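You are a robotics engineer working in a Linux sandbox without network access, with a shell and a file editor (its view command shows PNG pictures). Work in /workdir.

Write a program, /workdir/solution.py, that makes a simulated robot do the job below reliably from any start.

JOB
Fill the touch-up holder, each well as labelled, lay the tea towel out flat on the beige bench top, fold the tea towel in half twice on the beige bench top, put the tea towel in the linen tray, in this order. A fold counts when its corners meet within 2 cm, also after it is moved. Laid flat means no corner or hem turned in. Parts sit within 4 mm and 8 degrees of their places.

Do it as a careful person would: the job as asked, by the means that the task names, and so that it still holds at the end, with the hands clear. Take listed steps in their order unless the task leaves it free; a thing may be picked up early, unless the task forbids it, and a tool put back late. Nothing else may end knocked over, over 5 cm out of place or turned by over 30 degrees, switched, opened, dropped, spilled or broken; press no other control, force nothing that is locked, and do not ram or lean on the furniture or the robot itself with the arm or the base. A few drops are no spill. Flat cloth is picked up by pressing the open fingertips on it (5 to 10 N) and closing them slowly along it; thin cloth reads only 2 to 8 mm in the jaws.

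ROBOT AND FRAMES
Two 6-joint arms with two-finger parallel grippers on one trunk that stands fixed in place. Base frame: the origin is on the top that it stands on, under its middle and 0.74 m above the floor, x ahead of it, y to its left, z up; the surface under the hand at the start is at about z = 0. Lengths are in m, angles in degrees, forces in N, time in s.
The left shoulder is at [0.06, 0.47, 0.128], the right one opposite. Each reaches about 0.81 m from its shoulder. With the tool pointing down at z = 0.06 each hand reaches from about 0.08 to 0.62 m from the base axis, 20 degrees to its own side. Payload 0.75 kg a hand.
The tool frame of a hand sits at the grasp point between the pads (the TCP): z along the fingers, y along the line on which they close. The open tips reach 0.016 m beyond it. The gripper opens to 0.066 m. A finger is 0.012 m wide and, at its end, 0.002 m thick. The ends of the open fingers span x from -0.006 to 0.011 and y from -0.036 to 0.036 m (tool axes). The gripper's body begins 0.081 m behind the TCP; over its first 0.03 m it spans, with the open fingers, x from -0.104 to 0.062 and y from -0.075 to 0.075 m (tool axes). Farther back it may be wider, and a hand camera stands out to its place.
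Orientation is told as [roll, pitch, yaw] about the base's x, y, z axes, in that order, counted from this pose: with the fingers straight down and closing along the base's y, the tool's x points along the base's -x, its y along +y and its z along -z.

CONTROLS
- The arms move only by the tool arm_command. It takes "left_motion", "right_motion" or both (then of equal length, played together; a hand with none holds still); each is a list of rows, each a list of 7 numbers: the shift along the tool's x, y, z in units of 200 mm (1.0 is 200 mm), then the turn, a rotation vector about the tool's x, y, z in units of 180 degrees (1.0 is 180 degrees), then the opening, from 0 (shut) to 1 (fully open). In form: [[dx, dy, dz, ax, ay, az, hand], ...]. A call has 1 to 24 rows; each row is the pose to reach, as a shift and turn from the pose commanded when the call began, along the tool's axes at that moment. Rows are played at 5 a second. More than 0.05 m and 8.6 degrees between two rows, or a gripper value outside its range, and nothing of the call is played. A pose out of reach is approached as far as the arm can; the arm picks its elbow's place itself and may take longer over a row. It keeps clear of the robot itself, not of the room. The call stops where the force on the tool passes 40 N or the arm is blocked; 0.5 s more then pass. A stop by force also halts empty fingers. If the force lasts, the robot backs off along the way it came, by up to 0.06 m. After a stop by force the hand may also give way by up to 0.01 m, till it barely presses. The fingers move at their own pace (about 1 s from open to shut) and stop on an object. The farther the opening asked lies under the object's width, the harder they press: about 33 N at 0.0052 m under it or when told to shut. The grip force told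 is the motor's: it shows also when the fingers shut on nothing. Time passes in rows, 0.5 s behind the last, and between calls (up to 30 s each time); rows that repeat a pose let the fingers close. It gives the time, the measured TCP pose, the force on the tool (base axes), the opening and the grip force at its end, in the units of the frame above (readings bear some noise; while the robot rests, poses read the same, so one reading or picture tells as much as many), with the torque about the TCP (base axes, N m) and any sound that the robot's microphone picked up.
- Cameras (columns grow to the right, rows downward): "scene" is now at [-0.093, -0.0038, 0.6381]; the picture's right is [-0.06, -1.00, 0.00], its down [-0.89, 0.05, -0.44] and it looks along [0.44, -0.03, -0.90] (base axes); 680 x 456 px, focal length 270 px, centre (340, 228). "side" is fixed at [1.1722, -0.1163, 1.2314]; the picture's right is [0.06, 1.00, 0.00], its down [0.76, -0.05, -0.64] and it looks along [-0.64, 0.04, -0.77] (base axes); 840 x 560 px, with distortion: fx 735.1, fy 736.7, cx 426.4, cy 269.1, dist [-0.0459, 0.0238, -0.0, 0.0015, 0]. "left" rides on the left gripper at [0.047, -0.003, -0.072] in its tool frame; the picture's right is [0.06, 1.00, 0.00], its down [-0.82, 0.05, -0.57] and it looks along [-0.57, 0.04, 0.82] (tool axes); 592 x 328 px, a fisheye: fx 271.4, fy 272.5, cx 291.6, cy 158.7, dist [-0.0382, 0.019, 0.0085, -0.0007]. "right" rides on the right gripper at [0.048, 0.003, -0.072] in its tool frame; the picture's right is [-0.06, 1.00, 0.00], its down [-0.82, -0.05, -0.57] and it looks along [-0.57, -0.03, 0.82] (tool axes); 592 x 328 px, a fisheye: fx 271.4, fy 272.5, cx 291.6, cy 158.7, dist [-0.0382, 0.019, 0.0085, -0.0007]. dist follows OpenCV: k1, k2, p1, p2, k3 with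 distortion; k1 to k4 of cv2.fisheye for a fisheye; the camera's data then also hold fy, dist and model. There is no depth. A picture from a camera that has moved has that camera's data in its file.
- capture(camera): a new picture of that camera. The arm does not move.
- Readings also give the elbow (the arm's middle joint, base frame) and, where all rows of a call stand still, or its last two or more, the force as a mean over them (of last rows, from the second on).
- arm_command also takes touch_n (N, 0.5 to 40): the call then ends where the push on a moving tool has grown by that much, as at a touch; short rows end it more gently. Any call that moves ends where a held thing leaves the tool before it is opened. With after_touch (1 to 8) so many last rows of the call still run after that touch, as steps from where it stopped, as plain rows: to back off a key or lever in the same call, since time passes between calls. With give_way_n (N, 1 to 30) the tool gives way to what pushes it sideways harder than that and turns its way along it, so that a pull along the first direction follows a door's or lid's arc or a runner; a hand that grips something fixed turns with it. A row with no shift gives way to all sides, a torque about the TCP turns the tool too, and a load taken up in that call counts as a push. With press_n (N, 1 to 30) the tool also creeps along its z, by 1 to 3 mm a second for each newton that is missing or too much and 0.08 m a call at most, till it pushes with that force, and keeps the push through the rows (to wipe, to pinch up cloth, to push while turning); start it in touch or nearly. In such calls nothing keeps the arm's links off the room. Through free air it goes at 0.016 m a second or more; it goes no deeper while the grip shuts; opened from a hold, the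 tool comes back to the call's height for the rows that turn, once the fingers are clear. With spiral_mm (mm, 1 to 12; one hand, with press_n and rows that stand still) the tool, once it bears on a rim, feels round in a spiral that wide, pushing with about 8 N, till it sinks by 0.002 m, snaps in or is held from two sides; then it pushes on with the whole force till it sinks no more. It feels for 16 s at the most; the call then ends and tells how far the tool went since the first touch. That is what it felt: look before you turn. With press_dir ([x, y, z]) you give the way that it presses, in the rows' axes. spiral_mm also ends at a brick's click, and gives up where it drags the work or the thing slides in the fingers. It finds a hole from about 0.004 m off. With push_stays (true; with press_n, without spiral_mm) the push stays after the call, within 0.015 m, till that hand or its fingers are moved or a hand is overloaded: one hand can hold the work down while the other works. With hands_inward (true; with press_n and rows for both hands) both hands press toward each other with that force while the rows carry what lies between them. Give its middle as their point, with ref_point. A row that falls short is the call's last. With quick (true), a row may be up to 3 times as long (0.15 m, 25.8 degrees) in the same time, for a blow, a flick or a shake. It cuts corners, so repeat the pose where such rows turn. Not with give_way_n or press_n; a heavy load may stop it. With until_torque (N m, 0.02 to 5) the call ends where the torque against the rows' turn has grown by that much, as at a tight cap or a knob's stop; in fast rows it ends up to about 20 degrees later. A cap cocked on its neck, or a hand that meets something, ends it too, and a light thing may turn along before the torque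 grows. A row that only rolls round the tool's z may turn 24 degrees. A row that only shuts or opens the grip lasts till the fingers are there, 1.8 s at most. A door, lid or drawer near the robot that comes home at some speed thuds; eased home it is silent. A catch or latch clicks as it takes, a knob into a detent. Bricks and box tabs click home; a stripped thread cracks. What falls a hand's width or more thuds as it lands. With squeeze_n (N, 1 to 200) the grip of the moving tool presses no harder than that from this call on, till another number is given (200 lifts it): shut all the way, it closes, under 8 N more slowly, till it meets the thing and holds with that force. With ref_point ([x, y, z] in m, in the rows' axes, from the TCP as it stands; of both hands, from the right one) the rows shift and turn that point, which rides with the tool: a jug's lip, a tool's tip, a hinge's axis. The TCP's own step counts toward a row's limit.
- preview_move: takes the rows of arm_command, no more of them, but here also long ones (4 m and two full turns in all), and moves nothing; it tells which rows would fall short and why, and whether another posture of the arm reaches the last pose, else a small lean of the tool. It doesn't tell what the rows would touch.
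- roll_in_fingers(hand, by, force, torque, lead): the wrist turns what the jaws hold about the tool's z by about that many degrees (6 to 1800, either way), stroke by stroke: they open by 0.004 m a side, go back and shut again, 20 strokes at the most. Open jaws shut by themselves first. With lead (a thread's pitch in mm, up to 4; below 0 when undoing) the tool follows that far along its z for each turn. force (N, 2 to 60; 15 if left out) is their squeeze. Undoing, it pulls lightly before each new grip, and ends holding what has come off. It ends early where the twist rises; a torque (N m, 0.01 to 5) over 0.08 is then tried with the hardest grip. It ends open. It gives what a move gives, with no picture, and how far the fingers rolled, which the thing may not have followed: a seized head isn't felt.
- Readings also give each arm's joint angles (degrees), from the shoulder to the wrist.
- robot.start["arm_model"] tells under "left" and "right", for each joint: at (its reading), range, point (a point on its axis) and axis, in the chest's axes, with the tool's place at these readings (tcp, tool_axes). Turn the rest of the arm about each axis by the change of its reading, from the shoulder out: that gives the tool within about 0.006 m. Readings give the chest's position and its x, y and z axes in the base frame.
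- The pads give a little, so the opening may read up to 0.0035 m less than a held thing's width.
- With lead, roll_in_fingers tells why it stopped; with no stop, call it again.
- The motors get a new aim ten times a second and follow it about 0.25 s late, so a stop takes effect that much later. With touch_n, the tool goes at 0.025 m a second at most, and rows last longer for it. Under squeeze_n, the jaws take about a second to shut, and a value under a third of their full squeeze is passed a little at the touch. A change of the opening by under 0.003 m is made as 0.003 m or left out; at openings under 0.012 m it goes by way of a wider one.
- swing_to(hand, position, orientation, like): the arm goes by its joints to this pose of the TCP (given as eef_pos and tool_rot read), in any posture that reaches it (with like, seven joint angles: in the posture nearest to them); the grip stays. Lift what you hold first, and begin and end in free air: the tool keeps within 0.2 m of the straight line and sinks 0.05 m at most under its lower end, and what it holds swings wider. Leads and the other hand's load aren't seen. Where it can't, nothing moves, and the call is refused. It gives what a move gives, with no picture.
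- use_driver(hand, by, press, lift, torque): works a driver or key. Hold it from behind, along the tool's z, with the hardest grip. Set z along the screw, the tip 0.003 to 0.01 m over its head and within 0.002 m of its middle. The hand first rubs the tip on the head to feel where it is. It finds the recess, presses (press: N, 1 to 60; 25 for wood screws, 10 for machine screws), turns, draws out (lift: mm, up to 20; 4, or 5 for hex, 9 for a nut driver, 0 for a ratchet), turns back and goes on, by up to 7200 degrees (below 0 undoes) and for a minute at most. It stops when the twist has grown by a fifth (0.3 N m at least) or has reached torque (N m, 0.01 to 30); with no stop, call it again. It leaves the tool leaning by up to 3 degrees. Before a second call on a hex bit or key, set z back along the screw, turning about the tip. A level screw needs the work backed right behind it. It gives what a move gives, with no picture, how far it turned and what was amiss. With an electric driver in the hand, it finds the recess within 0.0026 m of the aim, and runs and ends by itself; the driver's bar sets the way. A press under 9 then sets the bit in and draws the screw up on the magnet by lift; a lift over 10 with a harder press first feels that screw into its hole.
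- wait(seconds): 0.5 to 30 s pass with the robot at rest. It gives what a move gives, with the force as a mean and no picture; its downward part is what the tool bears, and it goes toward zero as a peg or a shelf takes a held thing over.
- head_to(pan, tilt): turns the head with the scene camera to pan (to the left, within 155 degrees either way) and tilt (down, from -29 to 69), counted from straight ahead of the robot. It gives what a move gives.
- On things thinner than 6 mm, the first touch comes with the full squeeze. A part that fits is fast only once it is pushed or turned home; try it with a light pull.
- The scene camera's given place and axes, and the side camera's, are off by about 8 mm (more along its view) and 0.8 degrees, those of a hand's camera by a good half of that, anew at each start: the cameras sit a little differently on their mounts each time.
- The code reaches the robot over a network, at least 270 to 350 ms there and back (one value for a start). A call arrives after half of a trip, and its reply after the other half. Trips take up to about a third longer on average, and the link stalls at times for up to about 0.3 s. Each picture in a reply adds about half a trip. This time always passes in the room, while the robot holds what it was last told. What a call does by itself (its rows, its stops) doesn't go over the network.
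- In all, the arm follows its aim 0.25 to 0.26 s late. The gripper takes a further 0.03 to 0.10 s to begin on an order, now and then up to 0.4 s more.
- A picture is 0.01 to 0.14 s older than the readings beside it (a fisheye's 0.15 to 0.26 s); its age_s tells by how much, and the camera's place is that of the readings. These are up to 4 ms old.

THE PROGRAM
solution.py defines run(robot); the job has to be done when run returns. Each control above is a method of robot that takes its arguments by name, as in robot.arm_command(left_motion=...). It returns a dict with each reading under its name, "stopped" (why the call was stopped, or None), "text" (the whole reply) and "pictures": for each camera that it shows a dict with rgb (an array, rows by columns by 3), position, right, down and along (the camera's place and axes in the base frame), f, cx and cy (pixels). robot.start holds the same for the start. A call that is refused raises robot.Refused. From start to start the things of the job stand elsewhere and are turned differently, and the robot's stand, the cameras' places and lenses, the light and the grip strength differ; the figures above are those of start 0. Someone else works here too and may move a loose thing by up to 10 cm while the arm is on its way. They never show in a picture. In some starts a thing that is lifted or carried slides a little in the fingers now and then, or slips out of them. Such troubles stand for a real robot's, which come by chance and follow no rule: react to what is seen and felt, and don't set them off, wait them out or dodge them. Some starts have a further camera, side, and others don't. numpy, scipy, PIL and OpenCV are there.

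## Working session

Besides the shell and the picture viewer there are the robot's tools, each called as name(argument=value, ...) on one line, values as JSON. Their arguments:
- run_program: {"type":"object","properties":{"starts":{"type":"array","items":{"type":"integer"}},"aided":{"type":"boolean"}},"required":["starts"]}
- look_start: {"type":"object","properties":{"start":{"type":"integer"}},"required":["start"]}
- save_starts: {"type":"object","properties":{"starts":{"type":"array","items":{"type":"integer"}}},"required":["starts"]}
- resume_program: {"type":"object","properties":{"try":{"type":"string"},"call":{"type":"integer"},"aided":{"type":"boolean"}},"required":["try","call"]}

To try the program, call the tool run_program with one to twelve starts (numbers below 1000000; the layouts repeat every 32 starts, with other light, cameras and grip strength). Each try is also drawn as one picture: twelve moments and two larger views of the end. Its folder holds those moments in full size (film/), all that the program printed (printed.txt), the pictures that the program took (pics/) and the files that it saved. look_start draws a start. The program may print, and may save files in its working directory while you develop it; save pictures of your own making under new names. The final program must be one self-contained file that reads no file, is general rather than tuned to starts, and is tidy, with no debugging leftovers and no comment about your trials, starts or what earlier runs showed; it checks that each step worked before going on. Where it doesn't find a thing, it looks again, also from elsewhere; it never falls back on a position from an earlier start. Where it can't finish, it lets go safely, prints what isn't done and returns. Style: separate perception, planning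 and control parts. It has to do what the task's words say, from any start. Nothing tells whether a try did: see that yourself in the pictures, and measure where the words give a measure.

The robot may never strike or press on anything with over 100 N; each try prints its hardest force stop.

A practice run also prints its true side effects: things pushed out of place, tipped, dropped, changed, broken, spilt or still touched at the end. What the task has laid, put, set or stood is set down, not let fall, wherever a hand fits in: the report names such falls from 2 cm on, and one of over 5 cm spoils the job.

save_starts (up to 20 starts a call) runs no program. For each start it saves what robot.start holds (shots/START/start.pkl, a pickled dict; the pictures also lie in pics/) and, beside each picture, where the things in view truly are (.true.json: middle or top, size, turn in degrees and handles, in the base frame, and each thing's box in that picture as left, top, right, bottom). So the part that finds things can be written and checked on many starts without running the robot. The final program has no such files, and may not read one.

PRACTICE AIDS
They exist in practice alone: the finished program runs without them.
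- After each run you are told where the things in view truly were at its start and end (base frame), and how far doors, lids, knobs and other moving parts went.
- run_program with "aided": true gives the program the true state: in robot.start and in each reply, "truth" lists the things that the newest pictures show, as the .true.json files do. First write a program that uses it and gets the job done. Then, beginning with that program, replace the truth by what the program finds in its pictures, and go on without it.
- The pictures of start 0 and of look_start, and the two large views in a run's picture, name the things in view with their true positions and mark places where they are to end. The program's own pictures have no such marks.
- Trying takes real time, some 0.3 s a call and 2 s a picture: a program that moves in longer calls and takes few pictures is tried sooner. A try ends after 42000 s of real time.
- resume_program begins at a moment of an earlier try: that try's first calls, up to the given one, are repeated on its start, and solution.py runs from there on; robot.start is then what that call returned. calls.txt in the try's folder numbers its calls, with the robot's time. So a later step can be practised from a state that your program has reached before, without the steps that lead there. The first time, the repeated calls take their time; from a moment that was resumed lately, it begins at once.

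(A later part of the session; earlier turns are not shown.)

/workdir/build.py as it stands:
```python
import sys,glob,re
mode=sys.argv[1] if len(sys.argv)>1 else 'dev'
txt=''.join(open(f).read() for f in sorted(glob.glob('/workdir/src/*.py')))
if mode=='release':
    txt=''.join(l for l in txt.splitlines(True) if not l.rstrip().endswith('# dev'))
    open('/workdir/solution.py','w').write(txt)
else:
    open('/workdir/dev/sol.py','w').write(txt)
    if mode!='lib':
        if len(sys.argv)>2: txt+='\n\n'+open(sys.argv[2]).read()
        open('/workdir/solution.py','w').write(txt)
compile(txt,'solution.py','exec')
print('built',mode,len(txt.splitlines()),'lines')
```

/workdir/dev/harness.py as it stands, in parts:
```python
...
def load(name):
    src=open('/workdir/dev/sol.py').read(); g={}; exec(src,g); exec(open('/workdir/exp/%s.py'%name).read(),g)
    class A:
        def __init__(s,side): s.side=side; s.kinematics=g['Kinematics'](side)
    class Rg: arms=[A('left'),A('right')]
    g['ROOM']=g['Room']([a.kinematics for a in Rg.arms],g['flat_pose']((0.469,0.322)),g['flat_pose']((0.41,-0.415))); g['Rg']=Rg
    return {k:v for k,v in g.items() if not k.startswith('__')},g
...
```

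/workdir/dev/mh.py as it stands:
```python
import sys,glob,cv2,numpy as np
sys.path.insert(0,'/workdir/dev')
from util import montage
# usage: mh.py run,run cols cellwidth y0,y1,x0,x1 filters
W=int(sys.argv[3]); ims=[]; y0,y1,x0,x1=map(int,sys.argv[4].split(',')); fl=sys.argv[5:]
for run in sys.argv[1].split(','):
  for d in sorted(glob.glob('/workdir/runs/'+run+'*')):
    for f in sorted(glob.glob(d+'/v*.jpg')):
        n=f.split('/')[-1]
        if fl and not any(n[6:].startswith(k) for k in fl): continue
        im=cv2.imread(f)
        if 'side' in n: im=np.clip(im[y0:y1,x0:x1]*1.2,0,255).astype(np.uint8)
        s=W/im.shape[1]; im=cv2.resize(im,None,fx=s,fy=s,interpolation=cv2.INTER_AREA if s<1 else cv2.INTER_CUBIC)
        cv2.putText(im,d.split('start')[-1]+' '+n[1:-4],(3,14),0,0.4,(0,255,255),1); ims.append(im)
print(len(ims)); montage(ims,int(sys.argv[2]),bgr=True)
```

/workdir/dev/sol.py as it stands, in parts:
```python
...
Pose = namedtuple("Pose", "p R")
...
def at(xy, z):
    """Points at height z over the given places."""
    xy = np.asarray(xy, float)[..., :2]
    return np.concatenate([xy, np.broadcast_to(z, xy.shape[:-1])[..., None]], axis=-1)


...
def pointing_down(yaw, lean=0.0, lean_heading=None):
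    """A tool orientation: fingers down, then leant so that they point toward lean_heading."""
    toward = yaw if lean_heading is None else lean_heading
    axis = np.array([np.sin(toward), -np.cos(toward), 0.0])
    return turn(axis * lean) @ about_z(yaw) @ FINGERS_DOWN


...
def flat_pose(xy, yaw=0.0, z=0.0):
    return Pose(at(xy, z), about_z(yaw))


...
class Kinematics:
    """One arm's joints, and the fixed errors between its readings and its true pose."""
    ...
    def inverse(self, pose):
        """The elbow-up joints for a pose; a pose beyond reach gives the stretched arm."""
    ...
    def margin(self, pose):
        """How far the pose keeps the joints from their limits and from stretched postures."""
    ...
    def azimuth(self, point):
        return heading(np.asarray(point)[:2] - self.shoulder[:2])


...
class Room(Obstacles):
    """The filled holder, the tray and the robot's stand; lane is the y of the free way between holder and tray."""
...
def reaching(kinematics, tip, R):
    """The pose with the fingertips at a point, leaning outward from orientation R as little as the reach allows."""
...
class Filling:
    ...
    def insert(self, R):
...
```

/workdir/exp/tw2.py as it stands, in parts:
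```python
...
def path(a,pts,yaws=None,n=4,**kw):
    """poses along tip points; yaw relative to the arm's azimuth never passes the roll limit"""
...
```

```bash
cd /workdir && python3 - <<'E'
import json,glob,numpy as np
first=True
for d in sorted(glob.glob('shots/*'),key=lambda s:int(s.split('/')[-1]))[:32]:
    fs=glob.glob(d+'/**/*scene*.true.json',recursive=True)
    T=json.load(open(fs[0]))
    T=T if isinstance(T,list) else T.get('things',T)
    if first: print([ (t['name'],list(t.keys())) for t in T][:4]); first=False
    P={t['name']:next(t[k] for k in ('centre','center','middle','position','top') if k in t)[:2] for t in T if any(k in t for k in ('centre','center','middle','position','top'))}
    c=np.array([p for n,p in P.items() if any(w in n for w in ('bottle','tube','pot','jar'))])
    print(d[6:],len(c),'x %.2f..%.2f y %.2f..%.2f'%(c[:,0].min(),c[:,0].max(),c[:,1].min(),c[:,1].max()),'towel',P.get('tea towel'))
E
sed -n 60,329p src/51_fill.py
```

```text
[('cleaner bottle', ['name', 'centre', 'size', 'yaw', 'tilt', 'foot_top_z', 'box']), ('swab tube', ['name', 'centre', 'size', 'yaw', 'tilt', 'foot_top_z', 'box']), ('cavity paint pot', ['name', 'centre', 'size', 'yaw', 'tilt', 'foot_top_z', 'box']), ('primer pot', ['name', 'centre', 'size', 'yaw', 'tilt', 'foot_top_z', 'box'])]
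0 9 x 0.02..0.39 y 0.13..0.46 towel [0.434, -0.061]
1 9 x 0.10..0.38 y 0.03..0.44 towel [0.381, -0.07]
2 9 x 0.03..0.36 y 0.06..0.40 towel [0.38, -0.105]
3 9 x 0.02..0.37 y 0.01..0.37 towel [0.422, -0.061]
4 9 x 0.00..0.29 y 0.12..0.40 towel [0.357, -0.031]
5 9 x 0.11..0.40 y -0.01..0.46 towel [0.433, -0.066]
6 9 x 0.03..0.32 y -0.01..0.38 towel [0.348, -0.089]
7 9 x 0.08..0.33 y 0.01..0.40 towel [0.472, -0.051]
8 9 x 0.04..0.28 y 0.07..0.39 towel [0.323, -0.058]
9 9 x 0.05..0.42 y -0.01..0.41 towel [0.454, -0.046]
10 9 x 0.10..0.37 y 0.08..0.37 towel [0.447, -0.029]
11 9 x 0.05..0.37 y 0.05..0.44 towel [0.39, -0.061]
12 9 x 0.04..0.30 y 0.01..0.46 towel [0.449, -0.078]
13 9 x 0.12..0.31 y 0.02..0.45 towel [0.357, -0.1]
14 9 x 0.04..0.32 y 0.04..0.49 towel [0.368, -0.026]
15 9 x 0.08..0.38 y -0.02..0.33 towel [0.358, -0.075]
16 9 x 0.07..0.34 y 0.01..0.47 towel [0.388, -0.096]
17 9 x 0.08..0.36 y 0.04..0.43 towel [0.367, -0.067]
18 9 x 0.09..0.43 y -0.02..0.42 towel [0.348, -0.139]
19 9 x 0.07..0.25 y 0.00..0.39 towel [0.373, -0.113]
20 9 x 0.12..0.33 y -0.07..0.39 towel [0.412, -0.126]
21 9 x 0.04..0.47 y 0.07..0.40 towel [0.449, -0.028]
22 9 x 0.05..0.36 y 0.09..0.45 towel [0.339, -0.054]
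23 9 x 0.07..0.34 y 0.00..0.41 towel [0.436, -0.105]
24 9 x 0.15..0.40 y 0.02..0.46 towel [0.44, -0.042]
25 9 x 0.07..0.33 y 0.00..0.34 towel [0.437, -0.105]
26 9 x 0.00..0.33 y -0.02..0.30 towel [0.388, -0.059]
27 9 x 0.00..0.30 y 0.01..0.36 towel [0.429, -0.059]
28 9 x 0.04..0.38 y -0.01..0.42 towel [0.375, -0.023]
29 9 x -0.01..0.39 y 0.05..0.31 towel [0.379, -0.087]
30 9 x 0.11..0.31 y 0.03..0.45 towel [0.44, -0.073]
31 9 x 0.06..0.44 y 0.06..0.47 towel [0.405, -0.064]
        noted = set()
        for kind, (pose, score) in self.find(view, point, 0.14).items():
            as_known = kind in self.loose and length(pose.p - self.loose[kind].p) < 0.015
            vacant = all(length(pose.p - other.p) > 0.025 for other in self.loose.values())
            if as_known or (vacant and score > 0.45):
                fit = refine_resting(view, kind, pose)
                log('  near', kind.name, fit.pose.p, '%.2f %.2f' % (score, fit.share), as_known, 'stands' if stands(pose) else np.degrees(heading(fit.pose.R[:, 2])))  # dev
                if fit.share > (0.4 if as_known else 0.55):
                    self.loose[kind] = fit.pose
                    noted.add(kind)
        return noted

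    def track_holder(self, view):
        """Corrects the holder's pose from a hand camera's picture; false if it is not about where it was."""
        self.hide_seated(view)
        camera = camera_against_holder(view, self.holder, [0.002, 0.002, 0.0007, 0.003, 0.003, 0.008],
                                       (5, 3, 2, 1.5), share=0.55)
        show_edges('holder', view)  # dev
        if camera is not None:
            R = view.pose.R @ camera.R.T
            self.holder = Pose(view.pose.p - R @ camera.p, R)
        return camera is not None


class Filling:
    """Puts the containers into their wells with the left hand."""

    SEARCH_SPOTS = np.array([(0.25, 0.45), (0.45, 0.52), (0.25, 0.28), (0.06, 0.26), (0.10, 0.10), (0.30, 0.08)])
    TRIES = 6

    def __init__(self, rig, holder, bench):
        self.rig, self.arm, self.kinematics = rig, rig.left, rig.left.kinematics
        self.stock = Stock([arm.kinematics for arm in rig.arms], holder, bench)
        self.kind = self.held = None

    def run(self):
        failures = dict.fromkeys(KINDS, 0)
        self.look_round()
        while any(failures[kind] < self.TRIES for kind in self.stock.loose):
            kind = self.next_kind(failures)
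            try:
                self.handle(kind)
            except Trouble as trouble:
                log('TROUBLE', trouble, DEV.get('truth', {}).get(kind.name))  # dev
                failures[kind] += 1
                self.stock.astray.add(kind)
                self.empty_hand()
                self.look_round()
        park(self.rig, self.arm)
        if len(self.stock.seated) < len(KINDS):
            raise Trouble("a container was not found or could not be set in its well")

    def undone(self):
        return [f"setting the {kind.name} in its well" for kind in KINDS if kind not in self.stock.seated] + TOWEL_STEPS

    def withdraw(self):
        """Sets down what the hand holds and takes it to the side."""
        with contextlib.suppress(Trouble):
            self.empty_hand()
            park(self.rig, self.arm)

    def handle(self, kind):
        """Takes a container to its well or, if it lies, to where it can stand."""
        self.look_at(kind)
        standing = stands(self.stock.loose[kind])
        self.take(kind)
        if standing:
            setting = self.carry_to_well()
            self.insert(setting.pose.R)
            self.let_go(setting.gap)
            self.check_seated(kind)
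        else:
            self.set_aside()
            raise Trouble(f"the {kind.name} has to be taken anew")

    # Finding and choosing

    def look_round(self):
        """Surveys the bench with the head camera, and with the hand's camera while containers are missing."""
        park(self.rig, self.arm)
        view = self.rig.overview()
        dump('survey', dict(view=view_state(view), holder=tuple(self.stock.holder), bench=self.stock.bench, truth=DEV.get('truth')))  # dev
        self.stock.survey(view)
        self.stock.astray.update(self.stock.missing())
        for spot in at(self.SEARCH_SPOTS, 0.0):
            if self.stock.missing():
                for pose in calibration_poses(self.kinematics, spot, 1):
                    self.cross_to(pose, gap=FULL_GAP)
                    self.stock.update_near(self.rig.look(self.arm), spot)

    def plan(self, kind):
        obstacles, container = self.stock.obstacles(without=kind), self.stock.loose[kind]
        if stands(container):
            return plan_grasp(self.kinematics, obstacles, kind, container, self.stock.seat(kind))
        return plan_righting(self.kinematics, obstacles, kind, container)

    def next_kind(self, failures):
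        """The lowest container that the hand has room to take."""
        rooms = {}
        for kind in sorted(self.stock.loose, key=lambda kind: (failures[kind] // 2, kind.height)):
            if failures[kind] < self.TRIES:
                grasp = self.plan(kind)
                room = grasp.clearance if grasp else -1.0
                if room > 0.007:
                    return kind
                rooms[kind] = room - 0.005 * failures[kind]
        return max(rooms, key=rooms.get)

    # Taking and leaving a container

    def cross_to(self, goal, **options):
        load = container_parts(self.kind, self.held) if self.kind else []
        points = np.vstack([hand_skin(round(max(self.arm.gap, options.get("gap", 0.0)), 3))] + load)
        route = plan_crossing(self.kinematics, self.stock.obstacles(), points, self.arm.pose, goal)
        if self.rig.move(self.arm, *route, rest=1, **options):
            raise Trouble("the arm was stopped on its way")
        self.rig.regain_command(self.arm)

    def look_at(self, kind):
        """Looks at the container from above, and again while it is not where it was thought to be."""
        for _ in range(3):
            grasp, before = self.plan(kind), self.stock.loose[kind]
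            if grasp is None:
                raise Trouble(f"the {kind.name} is out of reach")
            self.cross_to(raised(grasp.pose, 0.16), gap=FULL_GAP)
            if kind not in self.stock.update_near(self.rig.look(self.arm), before.p):
                break
            if length(self.stock.loose[kind].p - before.p) < 0.015:
                return
        raise Trouble(f"the {kind.name} is not where it was")

    def take(self, kind):
        rig, arm, known = self.rig, self.arm, self.stock.loose[kind]
        grasp = self.plan(kind)
        if grasp is None or grasp.clearance < -0.005:
            raise Trouble(f"there is no room to take the {kind.name}")
        log('TAKE', kind.name, grasp.pose.p, 'clearance %.3f' % grasp.clearance, np.degrees(turn_between(FINGERS_DOWN, grasp.pose.R)).round())  # dev
        top = np.vstack(container_parts(kind, known))[:, 2].max()
        over = raised(grasp.pose, top + TIP_LENGTH + 0.014)
        if length(turn_between(arm.aim.R, over.R)) > 0.5:
            self.cross_to(raised(over, 0.16))
        rig.move(arm, raised(over, max(arm.aim.p[2], over.p[2] + 0.025)), gap=grasp.gap)
        rig.move(arm, over, speed=0.1)
        view = rig.look(arm)
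        container, score = search_near(view, coloured_like(view, kind), kind, known, 0.005, 0.001)
        container, share, _ = refine_resting(view, kind, container)
        log('  over', (container.p - known.p) * 1000, '%.2f %.2f' % (score, share)); show_edges('over', view)  # dev
        if score < 0.25:
            raise Trouble(f"the {kind.name} is not where it was")
        goal = compose(container, relative(known, grasp.pose))
        rig.home_in(arm, raised(goal, over.p[2] - 0.008), speed=0.06)
        if not rig.home_in(arm, goal, touch_n=9) and arm.pose.p[2] > goal.p[2] + 0.003:
            rig.home_in(arm, goal, touch_n=9)
        log('  at grasp', (arm.pose.p - goal.p) * 1000)  # dev
        if arm.pose.p[2] > goal.p[2] + 0.008:
            raise Trouble(f"the fingers met something on the way to the {kind.name}")
        rig.grip([arm], 0.0, squeeze_n=200)
        held = relative(arm.pose, container)
        self.check_grip(kind)
        self.kind, self.held = kind, Pose(held.p * [1, 0, 1], held.R)
        del self.stock.loose[kind]
        rig.shift(arm, 0.045 * UP, speed=0.12, rest=1)
        self.look_in_hand()

    def check_grip(self, kind):
        if not -0.005 < self.arm.gap - 2 * kind.radius < 0.003:
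            self.kind = None
            raise Trouble(f"the {kind.name} is not in the fingers")

    def look_in_hand(self):
        """Notes how the container now sits in the fingers; returns the picture."""
        view = self.rig.look(self.arm)
        self.check_grip(self.kind)
        self.held = find_held(view, self.kind, self.arm.pose, self.held) or self.held
        block(view, container_parts(self.kind, compose(self.arm.pose, self.held)))
        return view

    def let_go(self, gap):
        self.rig.grip([self.arm], gap)
        self.kind = None
        self.rig.shift(self.arm, 0.085 * UP, speed=0.1, rest=1)

    def set_aside(self):
        """Leaves the held container on a free part of the bench."""
        setting = plan_setting_aside(self.kinematics, self.stock.obstacles(), self.kind, self.held)
        if setting is None:
            raise Trouble(f"there is no place for the {self.kind.name}")
        goal = setting.pose
        self.cross_to(raised(goal, goal.p[2] + 0.07))
        self.rig.move(self.arm, raised(goal, goal.p[2] + 0.03), speed=0.1)
        self.rig.home_in(self.arm, raised(goal, goal.p[2] - 0.015), touch_n=4)
        self.let_go(setting.gap)

    def empty_hand(self):
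        if self.kind is not None and self.arm.gap > 0.01:
            self.set_aside()
        elif self.arm.told_gap == 0:
            self.let_go(min(self.arm.gap + 0.012, FULL_GAP))
        self.kind = None

    # Setting a container into its well

    def carry_to_well(self):
        """Brings the container over its well; returns the plan for setting it."""
        stock, kind = self.stock, self.kind
        for _ in range(3):
            setting = plan_setting(self.kinematics, stock.obstacles(), kind, self.held, stock.seat(kind).p)
            if setting is None:
                raise Trouble(f"the well of the {kind.name} is out of reach")
            self.cross_to(raised(setting.pose, setting.pose.p[2] + 0.07))
            if stock.track_holder(self.look_in_hand()):
                return setting
            park(self.rig, self.arm)
            stock.survey(self.rig.overview())
            stock.loose.pop(kind, None)
        raise Trouble("the holder is not where it was")

    def hover(self, R, height, shift=0.0):
        """The tool pose that holds the container over its well, its bottom at a height over the holder."""
        return tool_for(self.held, placed(self.stock.holder, at(WELLS[self.kind], HOLDER_TOP + height)) + shift, R)

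    def offset(self):
        """Where the container's bottom is from the middle of its well's mouth."""
        return compose(self.arm.pose, self.held).p - placed(self.stock.holder, at(WELLS[self.kind], HOLDER_TOP))

    def line_up(self, R):
        """Brings the bottom to just over the well, always by the same approach so that the joints trail alike."""
        aside = 0.006 * at(left_of(direction(self.kinematics.azimuth(self.arm.pose.p))), 0.0)
        shift, height = np.zeros(3), 0.012
        for attempt in range(5):
            self.rig.move(self.arm, self.hover(R, 0.05, shift + aside), self.hover(R, 0.025, shift),
                          self.hover(R, height, shift), speed=0.08, rest=1)
            if attempt == 0 and not self.stock.track_holder(self.look_in_hand()):
                raise Trouble("the holder is not where it was")
            offset = self.offset()
            log('  line', (offset * 1000).round(1))  # dev
            if length(offset[:2]) < 0.0008 + 0.0002 * attempt:
                break
            shift, height = shift - 0.7 / (1 + 0.4 * attempt) * (offset - height * UP), 0.007

    def insert(self, R):
        rig, arm = self.rig, self.arm
        depth = HOLDER_TOP - WELL_FLOOR
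        for attempt in range(4):
            self.line_up(R)
            rig.shift(arm, -(self.offset()[2] + depth + 0.006) * UP, touch_n=7)
            log('  down', (self.offset() * 1000).round(1), arm.force)  # dev
            if attempt and self.offset()[2] > -0.0015:
                rig.grip([arm], 0.0, rows=2, press_n=6, spiral_mm=2, press_dir=arm.down)
                log('  spiral', (self.offset() * 1000).round(1), arm.force)  # dev
            for _ in range(2):
                if 0.005 - depth < self.offset()[2] < -0.0015:
                    rig.home_in(arm, self.hover(R, -depth - 0.006), touch_n=12)
                    log('  on down', (self.offset() * 1000).round(1), arm.force)  # dev
            self.check_grip(self.kind)
            if self.offset()[2] < 0.009 - depth:
                return
            rig.shift(arm, 0.06 * UP, speed=0.08)
            rig.regain_command(arm)
        raise Trouble(f"the {self.kind.name} does not go into its well")

    def check_seated(self, kind):
        """Looks whether the container fits the floor of its well better than the holder's top."""
        view, seat = self.rig.look(self.arm), self.stock.seat(kind)
        fit = coloured_like(view, kind)
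        inside, on_top = (search_near(view, fit, kind, raised(seat, z), 0.004, 0.001)[1] for z in (seat.p[2], HOLDER_TOP))
        log('  seated %.2f %.2f' % (inside, on_top))  # dev
        if inside < max(0.25, 0.8 * on_top):
            raise Trouble(f"the {kind.name} is not in its well")
        self.stock.seated.add(kind)
```

```bash
cd /workdir && python3 build.py lib && cat > dev/t70.py <<'E'
import sys; sys.path.insert(0,'/workdir/dev')
from sol import *
L,Rr=Kinematics('left'),Kinematics('right')
def room_for(cx,cy): return Room([L,Rr],flat_pose((cx+0.215,cy+0.34)),flat_pose((cx+0.15,cy-0.395)))
D=np.degrees
# holder: height reachable
for x,y in [(0.22,0.0),(0.22,0.05),(0.22,0.1),(0.25,0.0),(0.25,0.05),(0.25,0.1),(0.25,0.15),(0.2,0.15)]:
    out=[]
    for z in (0.6,0.64,0.68,0.72):
        tip=np.array([x,y,z]); az=L.azimuth(tip)
        p=reaching(L,tip,pointing_down(az)); out.append('z%.2f lean %3.0f m %.2f q %s'%(z,D(np.arccos(-p.R[2,2])),L.margin(p),D(L.inverse(p))[[1,2,4]].round()))
    print(x,y,' | '.join(out))
print()
for C in [(0.23,0.1),(0.23,0.05)]:
  for z in (0.15,0.2):
    for pitch in (0,10):
      for yaw in (90,105,120,135):
        R=pointing_down(np.radians(yaw),np.radians(90-pitch)); qs=[]
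        pts=[at(C,z)+a*R[:,1]+b*R[:,2] for a,b in [(-.06,-.14),(.06,-.14),(-.08,-.08),(.08,-.08),(.08,.08),(-.08,.08)]]
        qs=D([Rr.inverse(Pose(p,R)) for p in pts])
        print(C,z,pitch,yaw,'q min',qs.min(0).round(),'max',qs.max(0).round())
E
python3 dev/t70.py
```

```text
built lib 2969 lines
0.22 0.0 z0.60 lean  79 m 0.20 q [ 5. 37. 59.] | z0.64 lean  89 m 0.21 q [ 4. 38. 49.] | z0.68 lean 100 m 0.18 q [ 5. 36. 39.] | z0.72 lean 108 m -0.04 q [11. 24. 37.]
0.22 0.05 z0.60 lean  74 m 0.23 q [-1. 39. 68.] | z0.64 lean  83 m 0.16 q [ 0. 35. 62.] | z0.68 lean  93 m 0.15 q [ 0. 35. 52.] | z0.72 lean 105 m 0.19 q [ 0. 37. 38.]
0.22 0.1 z0.60 lean  69 m 0.20 q [-4. 38. 78.] | z0.64 lean  79 m 0.22 q [-6. 38. 68.] | z0.68 lean  89 m 0.22 q [-6. 39. 58.] | z0.72 lean 100 m 0.19 q [-5. 37. 49.]
0.25 0.0 z0.60 lean  81 m 0.21 q [ 5. 38. 56.] | z0.64 lean  89 m 0.13 q [ 7. 34. 50.] | z0.68 lean 101 m 0.18 q [ 6. 36. 36.] | z0.72 lean  10 m -0.26 q [ 19.  11. 139.]
0.25 0.05 z0.60 lean  74 m 0.16 q [ 2. 35. 69.] | z0.64 lean  84 m 0.18 q [ 1. 36. 58.] | z0.68 lean  95 m 0.17 q [ 1. 36. 49.] | z0.72 lean 107 m 0.19 q [ 1. 37. 35.]
0.25 0.1 z0.60 lean  69 m 0.13 q [-1. 33. 79.] | z0.64 lean  79 m 0.15 q [-3. 35. 69.] | z0.68 lean  89 m 0.16 q [-3. 35. 59.] | z0.72 lean 101 m 0.21 q [-4. 38. 45.]
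0.25 0.15 z0.60 lean  65 m 0.16 q [-6. 35. 85.] | z0.64 lean  76 m 0.16 q [-7. 35. 76.] | z0.68 lean  86 m 0.17 q [-8. 36. 66.] | z0.72 lean  96 m 0.15 q [-7. 35. 57.]
0.2 0.15 z0.60 lean  64 m 0.16 q [-8. 35. 89.] | z0.64 lean  74 m 0.16 q [-9. 35. 80.] | z0.68 lean  84 m 0.15 q [-10.  35.  71.] | z0.72 lean  95 m 0.14 q [-10.  34.  61.]

(0.23, 0.1) 0.15 0 90 q min [  45.   10.   75.  129.   40. -169.] max [  79.   45.  141.  162.   66. -140.]
(0.23, 0.1) 0.15 0 105 q min [  39.   15.   61.  108.   49. -153.] max [  74.   52.  131.  137.   73. -120.]
(0.23, 0.1) 0.15 0 120 q min [  38.   24.   39.   94.   60. -141.] max [  69.   63.  115.  117.   83. -104.]
(0.23, 0.1) 0.15 0 135 q min [  38.   33.   11.   86.   74. -131.] max [ 65.  77.  97. 102.  96. -88.]
(0.23, 0.1) 0.15 10 90 q min [  46.   -1.   74.  116.   27. -162.] max [  79.   43.  138.  155.   51. -126.]
(0.23, 0.1) 0.15 10 105 q min [  40.    6.   59.   96.   38. -141.] max [  74.   50.  129.  126.   64. -108.]
(0.23, 0.1) 0.15 10 120 q min [  39.   17.   37.   84.   52. -130.] max [ 70.  62. 113. 107.  78. -95.]
(0.23, 0.1) 0.15 10 135 q min [  39.   28.   11.   78.   68. -123.] max [ 65.  75.  96.  93.  94. -83.]
(0.23, 0.1) 0.2 0 90 q min [  45.   -0.   73.  125.   33. -164.] max [  79.   40.  139.  159.   60. -132.]
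(0.23, 0.1) 0.2 0 105 q min [  39.    7.   59.  105.   44. -145.] max [  74.   48.  130.  132.   71. -113.]
(0.23, 0.1) 0.2 0 120 q min [  38.   18.   36.   93.   57. -133.] max [ 69.  60. 113. 113.  83. -96.]
(0.23, 0.1) 0.2 0 135 q min [  38.   28.   11.   86.   73. -123.] max [ 65.  72.  96. 100.  96. -83.]
(0.23, 0.1) 0.2 10 90 q min [  46.   -8.   71.  106.   21. -152.] max [  79.   39.  134.  148.   47. -113.]
(0.23, 0.1) 0.2 10 105 q min [  40.   -1.   57.   89.   35. -129.] max [ 74.  47. 125. 117.  63. -99.]
(0.23, 0.1) 0.2 10 120 q min [  39.   12.   32.   79.   51. -121.] max [ 70.  60. 110. 101.  79. -86.]
(0.23, 0.1) 0.2 10 135 q min [  39.   23.   11.   78.   67. -115.] max [ 65.  70.  93.  90.  96. -79.]
(0.23, 0.05) 0.15 0 90 q min [  38.    5.   89.  124.   46. -169.] max [  77.   38.  150.  162.   71. -144.]
(0.23, 0.05) 0.15 0 105 q min [  33.   11.   77.  104.   54. -155.] max [  72.   44.  139.  138.   78. -129.]
(0.23, 0.05) 0.15 0 120 q min [  33.   20.   63.   92.   65. -144.] max [  67.   51.  123.  118.   88. -116.]
(0.23, 0.05) 0.15 0 135 q min [  33.   29.   43.   82.   77. -135.] max [  62.   61.  106.  102.   99. -104.]
(0.23, 0.05) 0.15 10 90 q min [  39.   -8.   88.  112.   33. -163.] max [  77.   36.  147.  157.   56. -134.]
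(0.23, 0.05) 0.15 10 105 q min [  34.    1.   76.   94.   43. -144.] max [  72.   42.  136.  129.   69. -119.]
(0.23, 0.05) 0.15 10 120 q min [  34.   13.   62.   83.   56. -134.] max [  67.   49.  122.  109.   82. -109.]
(0.23, 0.05) 0.15 10 135 q min [  33.   23.   42.   75.   70. -129.] max [ 63.  59. 105.  93.  96. -99.]
(0.23, 0.05) 0.2 0 90 q min [  38.   -7.   87.  120.   39. -164.] max [  77.   32.  148.  160.   65. -137.]
(0.23, 0.05) 0.2 0 105 q min [  33.    2.   76.  102.   49. -145.] max [  72.   39.  137.  134.   76. -121.]
(0.23, 0.05) 0.2 0 120 q min [  33.   12.   61.   92.   62. -135.] max [  67.   47.  122.  114.   87. -109.]
(0.23, 0.05) 0.2 0 135 q min [  33.   23.   40.   83.   76. -127.] max [ 62.  57. 105. 100. 100. -98.]
(0.23, 0.05) 0.2 10 90 q min [  39.  -17.   86.  105.   26. -156.] max [  77.   31.  142.  151.   53. -123.]
(0.23, 0.05) 0.2 10 105 q min [  34.   -7.   74.   91.   39. -134.] max [  72.   37.  132.  121.   69. -110.]
(0.23, 0.05) 0.2 10 120 q min [  34.    6.   59.   82.   54. -125.] max [  67.   45.  118.  103.   83. -101.]
(0.23, 0.05) 0.2 10 135 q min [  33.   18.   38.   76.   70. -121.] max [ 63.  57. 102.  91.  98. -92.]
```

```bash
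cd /workdir && grep -h "SHORT\|REFUSED" runs/07*/log.txt | cut -c1-420 | head -20; grep -h "TROUBLE" runs/07[13]*/log.txt | cut -c1-100; grep -n "hems\|STEP\|short \[" runs/073_start3/log.txt | cut -c1-200
```

```text
[301 510]    SHORT right hand out of reach, approached as far as the arm can row 2 (row 2: the arm would meet the robot's body; short by 0.008 m and 0.0 degrees)
[360 618]    SHORT right hand out of reach, approached as far as the arm can row 2 (row 2: the arm would meet the robot's body; short by 0.006 m and 0.0 degrees)
[413 720]    SHORT right hand out of reach, approached as far as the arm can row 2 (row 2: the arm would meet the robot's body; short by 0.012 m and 0.0 degrees)
[523 936]    SHORT right hand out of reach, approached as far as the arm can row 2 (row 2: the arm would meet the robot's body; short by 0.009 m and 0.0 degrees)
[593 1069]    SHORT right hand out of reach, approached as far as the arm can row 1 (row 1: the arm would meet the robot's body; short by 0.004 m and 0.0 degrees)
[648 1166]    SHORT right hand out of reach, approached as far as the arm can row 2 (row 2: the arm would meet the robot's body; short by 0.007 m and 0.0 degrees)
[698 1264]    SHORT right hand out of reach, approached as far as the arm can row 2 (row 2: the arm would meet the robot's body; short by 0.009 m and 0.0 degrees)
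[750 1362]    SHORT right hand out of reach, approached as far as the arm can row 2 (row 2: the arm would meet the robot's body; short by 0.01 m and 0.0 degrees)
[807 1462]    SHORT right hand out of reach, approached as far as the arm can row 2 (row 2: the arm would meet the robot's body; short by 0.01 m and 0.0 degrees)
[949 1730]    SHORT right hand out of reach, approached as far as the arm can row 2 (row 2: the arm would meet the robot's body; short by 0.008 m and 0.0 degrees)
[1012 1847]    SHORT right hand out of reach, approached as far as the arm can row 2 (row 2: the arm would meet the robot's body; short by 0.013 m and 0.0 degrees)
[1066 1948]    SHORT right hand out of reach, approached as far as the arm can row 2 (row 2: the arm would meet the robot's body; short by 0.01 m and 0.0 degrees)
[1160 2111]    SHORT right hand out of reach, approached as far as the arm can row 2 (row 2: the arm would meet the robot's body; short by 0.008 m and 0.0 degrees)
[1638 3052]    SHORT right hand out of reach, approached as far as the arm can row 2 (row 2: the arm would meet the robot's body; short by 0.006 m and 0.0 degrees)
[1758 3293]    SHORT right hand out of reach, approached as far as the arm can row 1 (row 1: the arm is stretched; short by 0.014 m and 0.0 degrees)
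[1922 3603]    SHORT right hand out of reach, approached as far as the arm can row 2 (row 2: the arm would meet the robot's body; short by 0.014 m and 0.0 degrees)
[2337 4449]    SHORT right hand out of reach, approached as far as the arm can row 2 (row 2: joint 5 at its end (1 is at the shoulder); short by 0.009 m and 0.0 degrees)
[413 705]    SHORT left hand out of reach, approached as far as the arm can row 2 (row 2: the arm is stretched; short by 0.005 m and 2.0 degrees)
[462 811]    SHORT left hand out of reach, approached as far as the arm can row 2 (row 2: the arm is stretched; short by 0.004 m and 2.0 degrees)
[499 870]    REFUSED swing_to it found no way there; nothing moved
[114 185] TROUBLE the cavity paint pot is not where it was {'name': 'cavity paint pot', 'centre': [0
[154 240] TROUBLE the fingers met something on the way to the thinner bottle {'name': 'thinner bottl
[163 259] TROUBLE the fingers met something on the way to the thinner bottle {'name': 'thinner bottl
[50 82] TROUBLE the polish jar is not where it was {'name': 'polish jar', 'centre': [0.187, 0.101, 0
[301 510] TROUBLE an arm was stopped with the towel
[360 618] TROUBLE an arm was stopped with the towel
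[413 720] TROUBLE an arm was stopped with the towel
[523 936] TROUBLE an arm was stopped with the towel
[593 1069] TROUBLE an arm was stopped with the towel
[648 1166] TROUBLE an arm was stopped with the towel
[698 1264] TROUBLE an arm was stopped with the towel
[750 1362] TROUBLE an arm was stopped with the towel
[758 1376] TROUBLE the right hand cannot get a view
[760 1376] TROUBLE the right hand cannot get a view
[807 1462] TROUBLE an arm was stopped with the towel
[949 1730] TROUBLE an arm was stopped with the towel
[1012 1847] TROUBLE an arm was stopped with the towel
[1066 1948] TROUBLE an arm was stopped with the towel
[1160 2111] TROUBLE an arm was stopped with the towel
[1274 2329] TROUBLE no two opposite corners of the towel were found
[1329 2439] TROUBLE the towel's corner could not be pinched
[1434 2654] TROUBLE the towel's corner could not be pinched
[1546 2869] TROUBLE no two opposite corners of the towel were found
[1638 3052] TROUBLE an arm was stopped with the towel
[1737 3254] TROUBLE the left hand cannot get a view
[1755 3289] TROUBLE the towel slipped out of the fingers
[1780 3333] TROUBLE the towel's corner is out of reach
[1788 3348] TROUBLE the towel's corner is not where it was
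[1805 3379] TROUBLE the towel's corner is out of reach
[1922 3603] TROUBLE an arm was stopped with the towel
[2047 3868] TROUBLE no two opposite corners of the towel were found
[2160 4088] TROUBLE no two opposite corners of the towel were found
[2264 4297] TROUBLE no two opposite corners of the towel were found
[2332 4441] TROUBLE the towel slipped out of the fingers
[93 152] TROUBLE the fingers met something on the way to the sanding paste pot {'name': 'sanding pas
[217 339] TROUBLE the fingers met something on the way to the cleaner bottle {'name': 'cleaner bottl
[707 1244] TROUBLE the towel's corner is not where it was
[325 538] TROUBLE the towel's third corner does not show
[413 705] TROUBLE an arm was stopped with the towel
[462 811] TROUBLE an arm was stopped with the towel
[471 833] TROUBLE the towel's corner is not where it was
[585 1067] TROUBLE no two opposite corners of the towel were found
[700 1322] TROUBLE no two opposite corners of the towel were found
[346 610] TROUBLE the towel's third corner does not show
[351 618] TROUBLE the right hand cannot get a view
[408 722] TROUBLE the towel's third corner does not show
[674 1246] TROUBLE the towel's corner is not where it was
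[115 190] TROUBLE the cavity paint pot is not where it was {'name': 'cavity paint pot', 'centre': [0
[367 654] TROUBLE no two opposite corners of the towel were found
[533 990] TROUBLE the towel's corner is not where it was
[631 1181] TROUBLE the towel's third corner does not show
[733 1378] TROUBLE the towel's third corner does not show
[250 396] TROUBLE the towel's corner is not where it was
[384 657] TROUBLE an arm was stopped with the towel
[491 866] TROUBLE no two opposite corners of the towel were found
[632 1126] TROUBLE a corner of the towel is not where it was
[640 1143] TROUBLE a corner of the towel is not where it was
[648 1160] TROUBLE a corner of the towel is not where it was
[656 1178] TROUBLE a corner of the towel is not where it was
[664 1195] TROUBLE a corner of the towel is not where it was
200:[232 368] STEP folds 0 TRUE [[414, -81, 1], [311, -140, 27], [391, 6, 1], [540, -34, 1]] 01 122 32 154 03 134 12 168 02 90 13 254 open 0.2 top 0.082
202:[232 368]   hems []
245:[325 550] STEP folds 0 TRUE [[521, -294, 1], [229, -315, 1], [229, 121, 1], [518, 124, 1]] 01 293 32 289 03 418 12 436 02 507 13 526 open 0.98 top 0.009
252:[329 559]   short [ 3.  8. 21. 14.] angles [100. 107. 113. 103.]
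261:[343 587]   short [ 5.  7.  8. 12.] angles [103. 100. 113.  97.]
294:[391 668] STEP folds 1 TRUE [[347, -303, 3], [347, -308, 1], [338, 127, 1], [341, 129, 3]] 01 5 32 4 03 432 12 435 02 430 13 437 open 0.51 top 0.006
301:[410 709] STEP folds 1 TRUE [[528, 39, 3], [534, 38, 1], [97, 49, 1], [96, 51, 3]] 01 6 32 3 03 432 12 437 02 431 13 438 open 0.51 top 0.006
338:[461 799] STEP folds 2 TRUE [[362, 60, 6], [373, 56, 4], [366, 73, 2], [362, 75, 1]] 01 12 32 5 03 16 12 18 02 14 13 22 open 0.27 top 0.015
346:[474 823] STEP folds 2 TRUE [[481, -79, 6], [492, -82, 4], [485, -65, 2], [481, -63, 1]] 01 12 32 5 03 17 12 18 02 15 13 22 open 0.27 top 0.013
370:[504 879] STEP folds 2 TRUE [[452, -385, 10], [466, -391, 8], [458, -375, 7], [455, -374, 5]] 01 15 32 4 03 12 12 18 02 12 13 20 open 0.28 top 0.021
```

```bash
cd /workdir && python3 dev/mh.py 073,071 4 350 0,300,130,450 diagonal
```

```text
13
```

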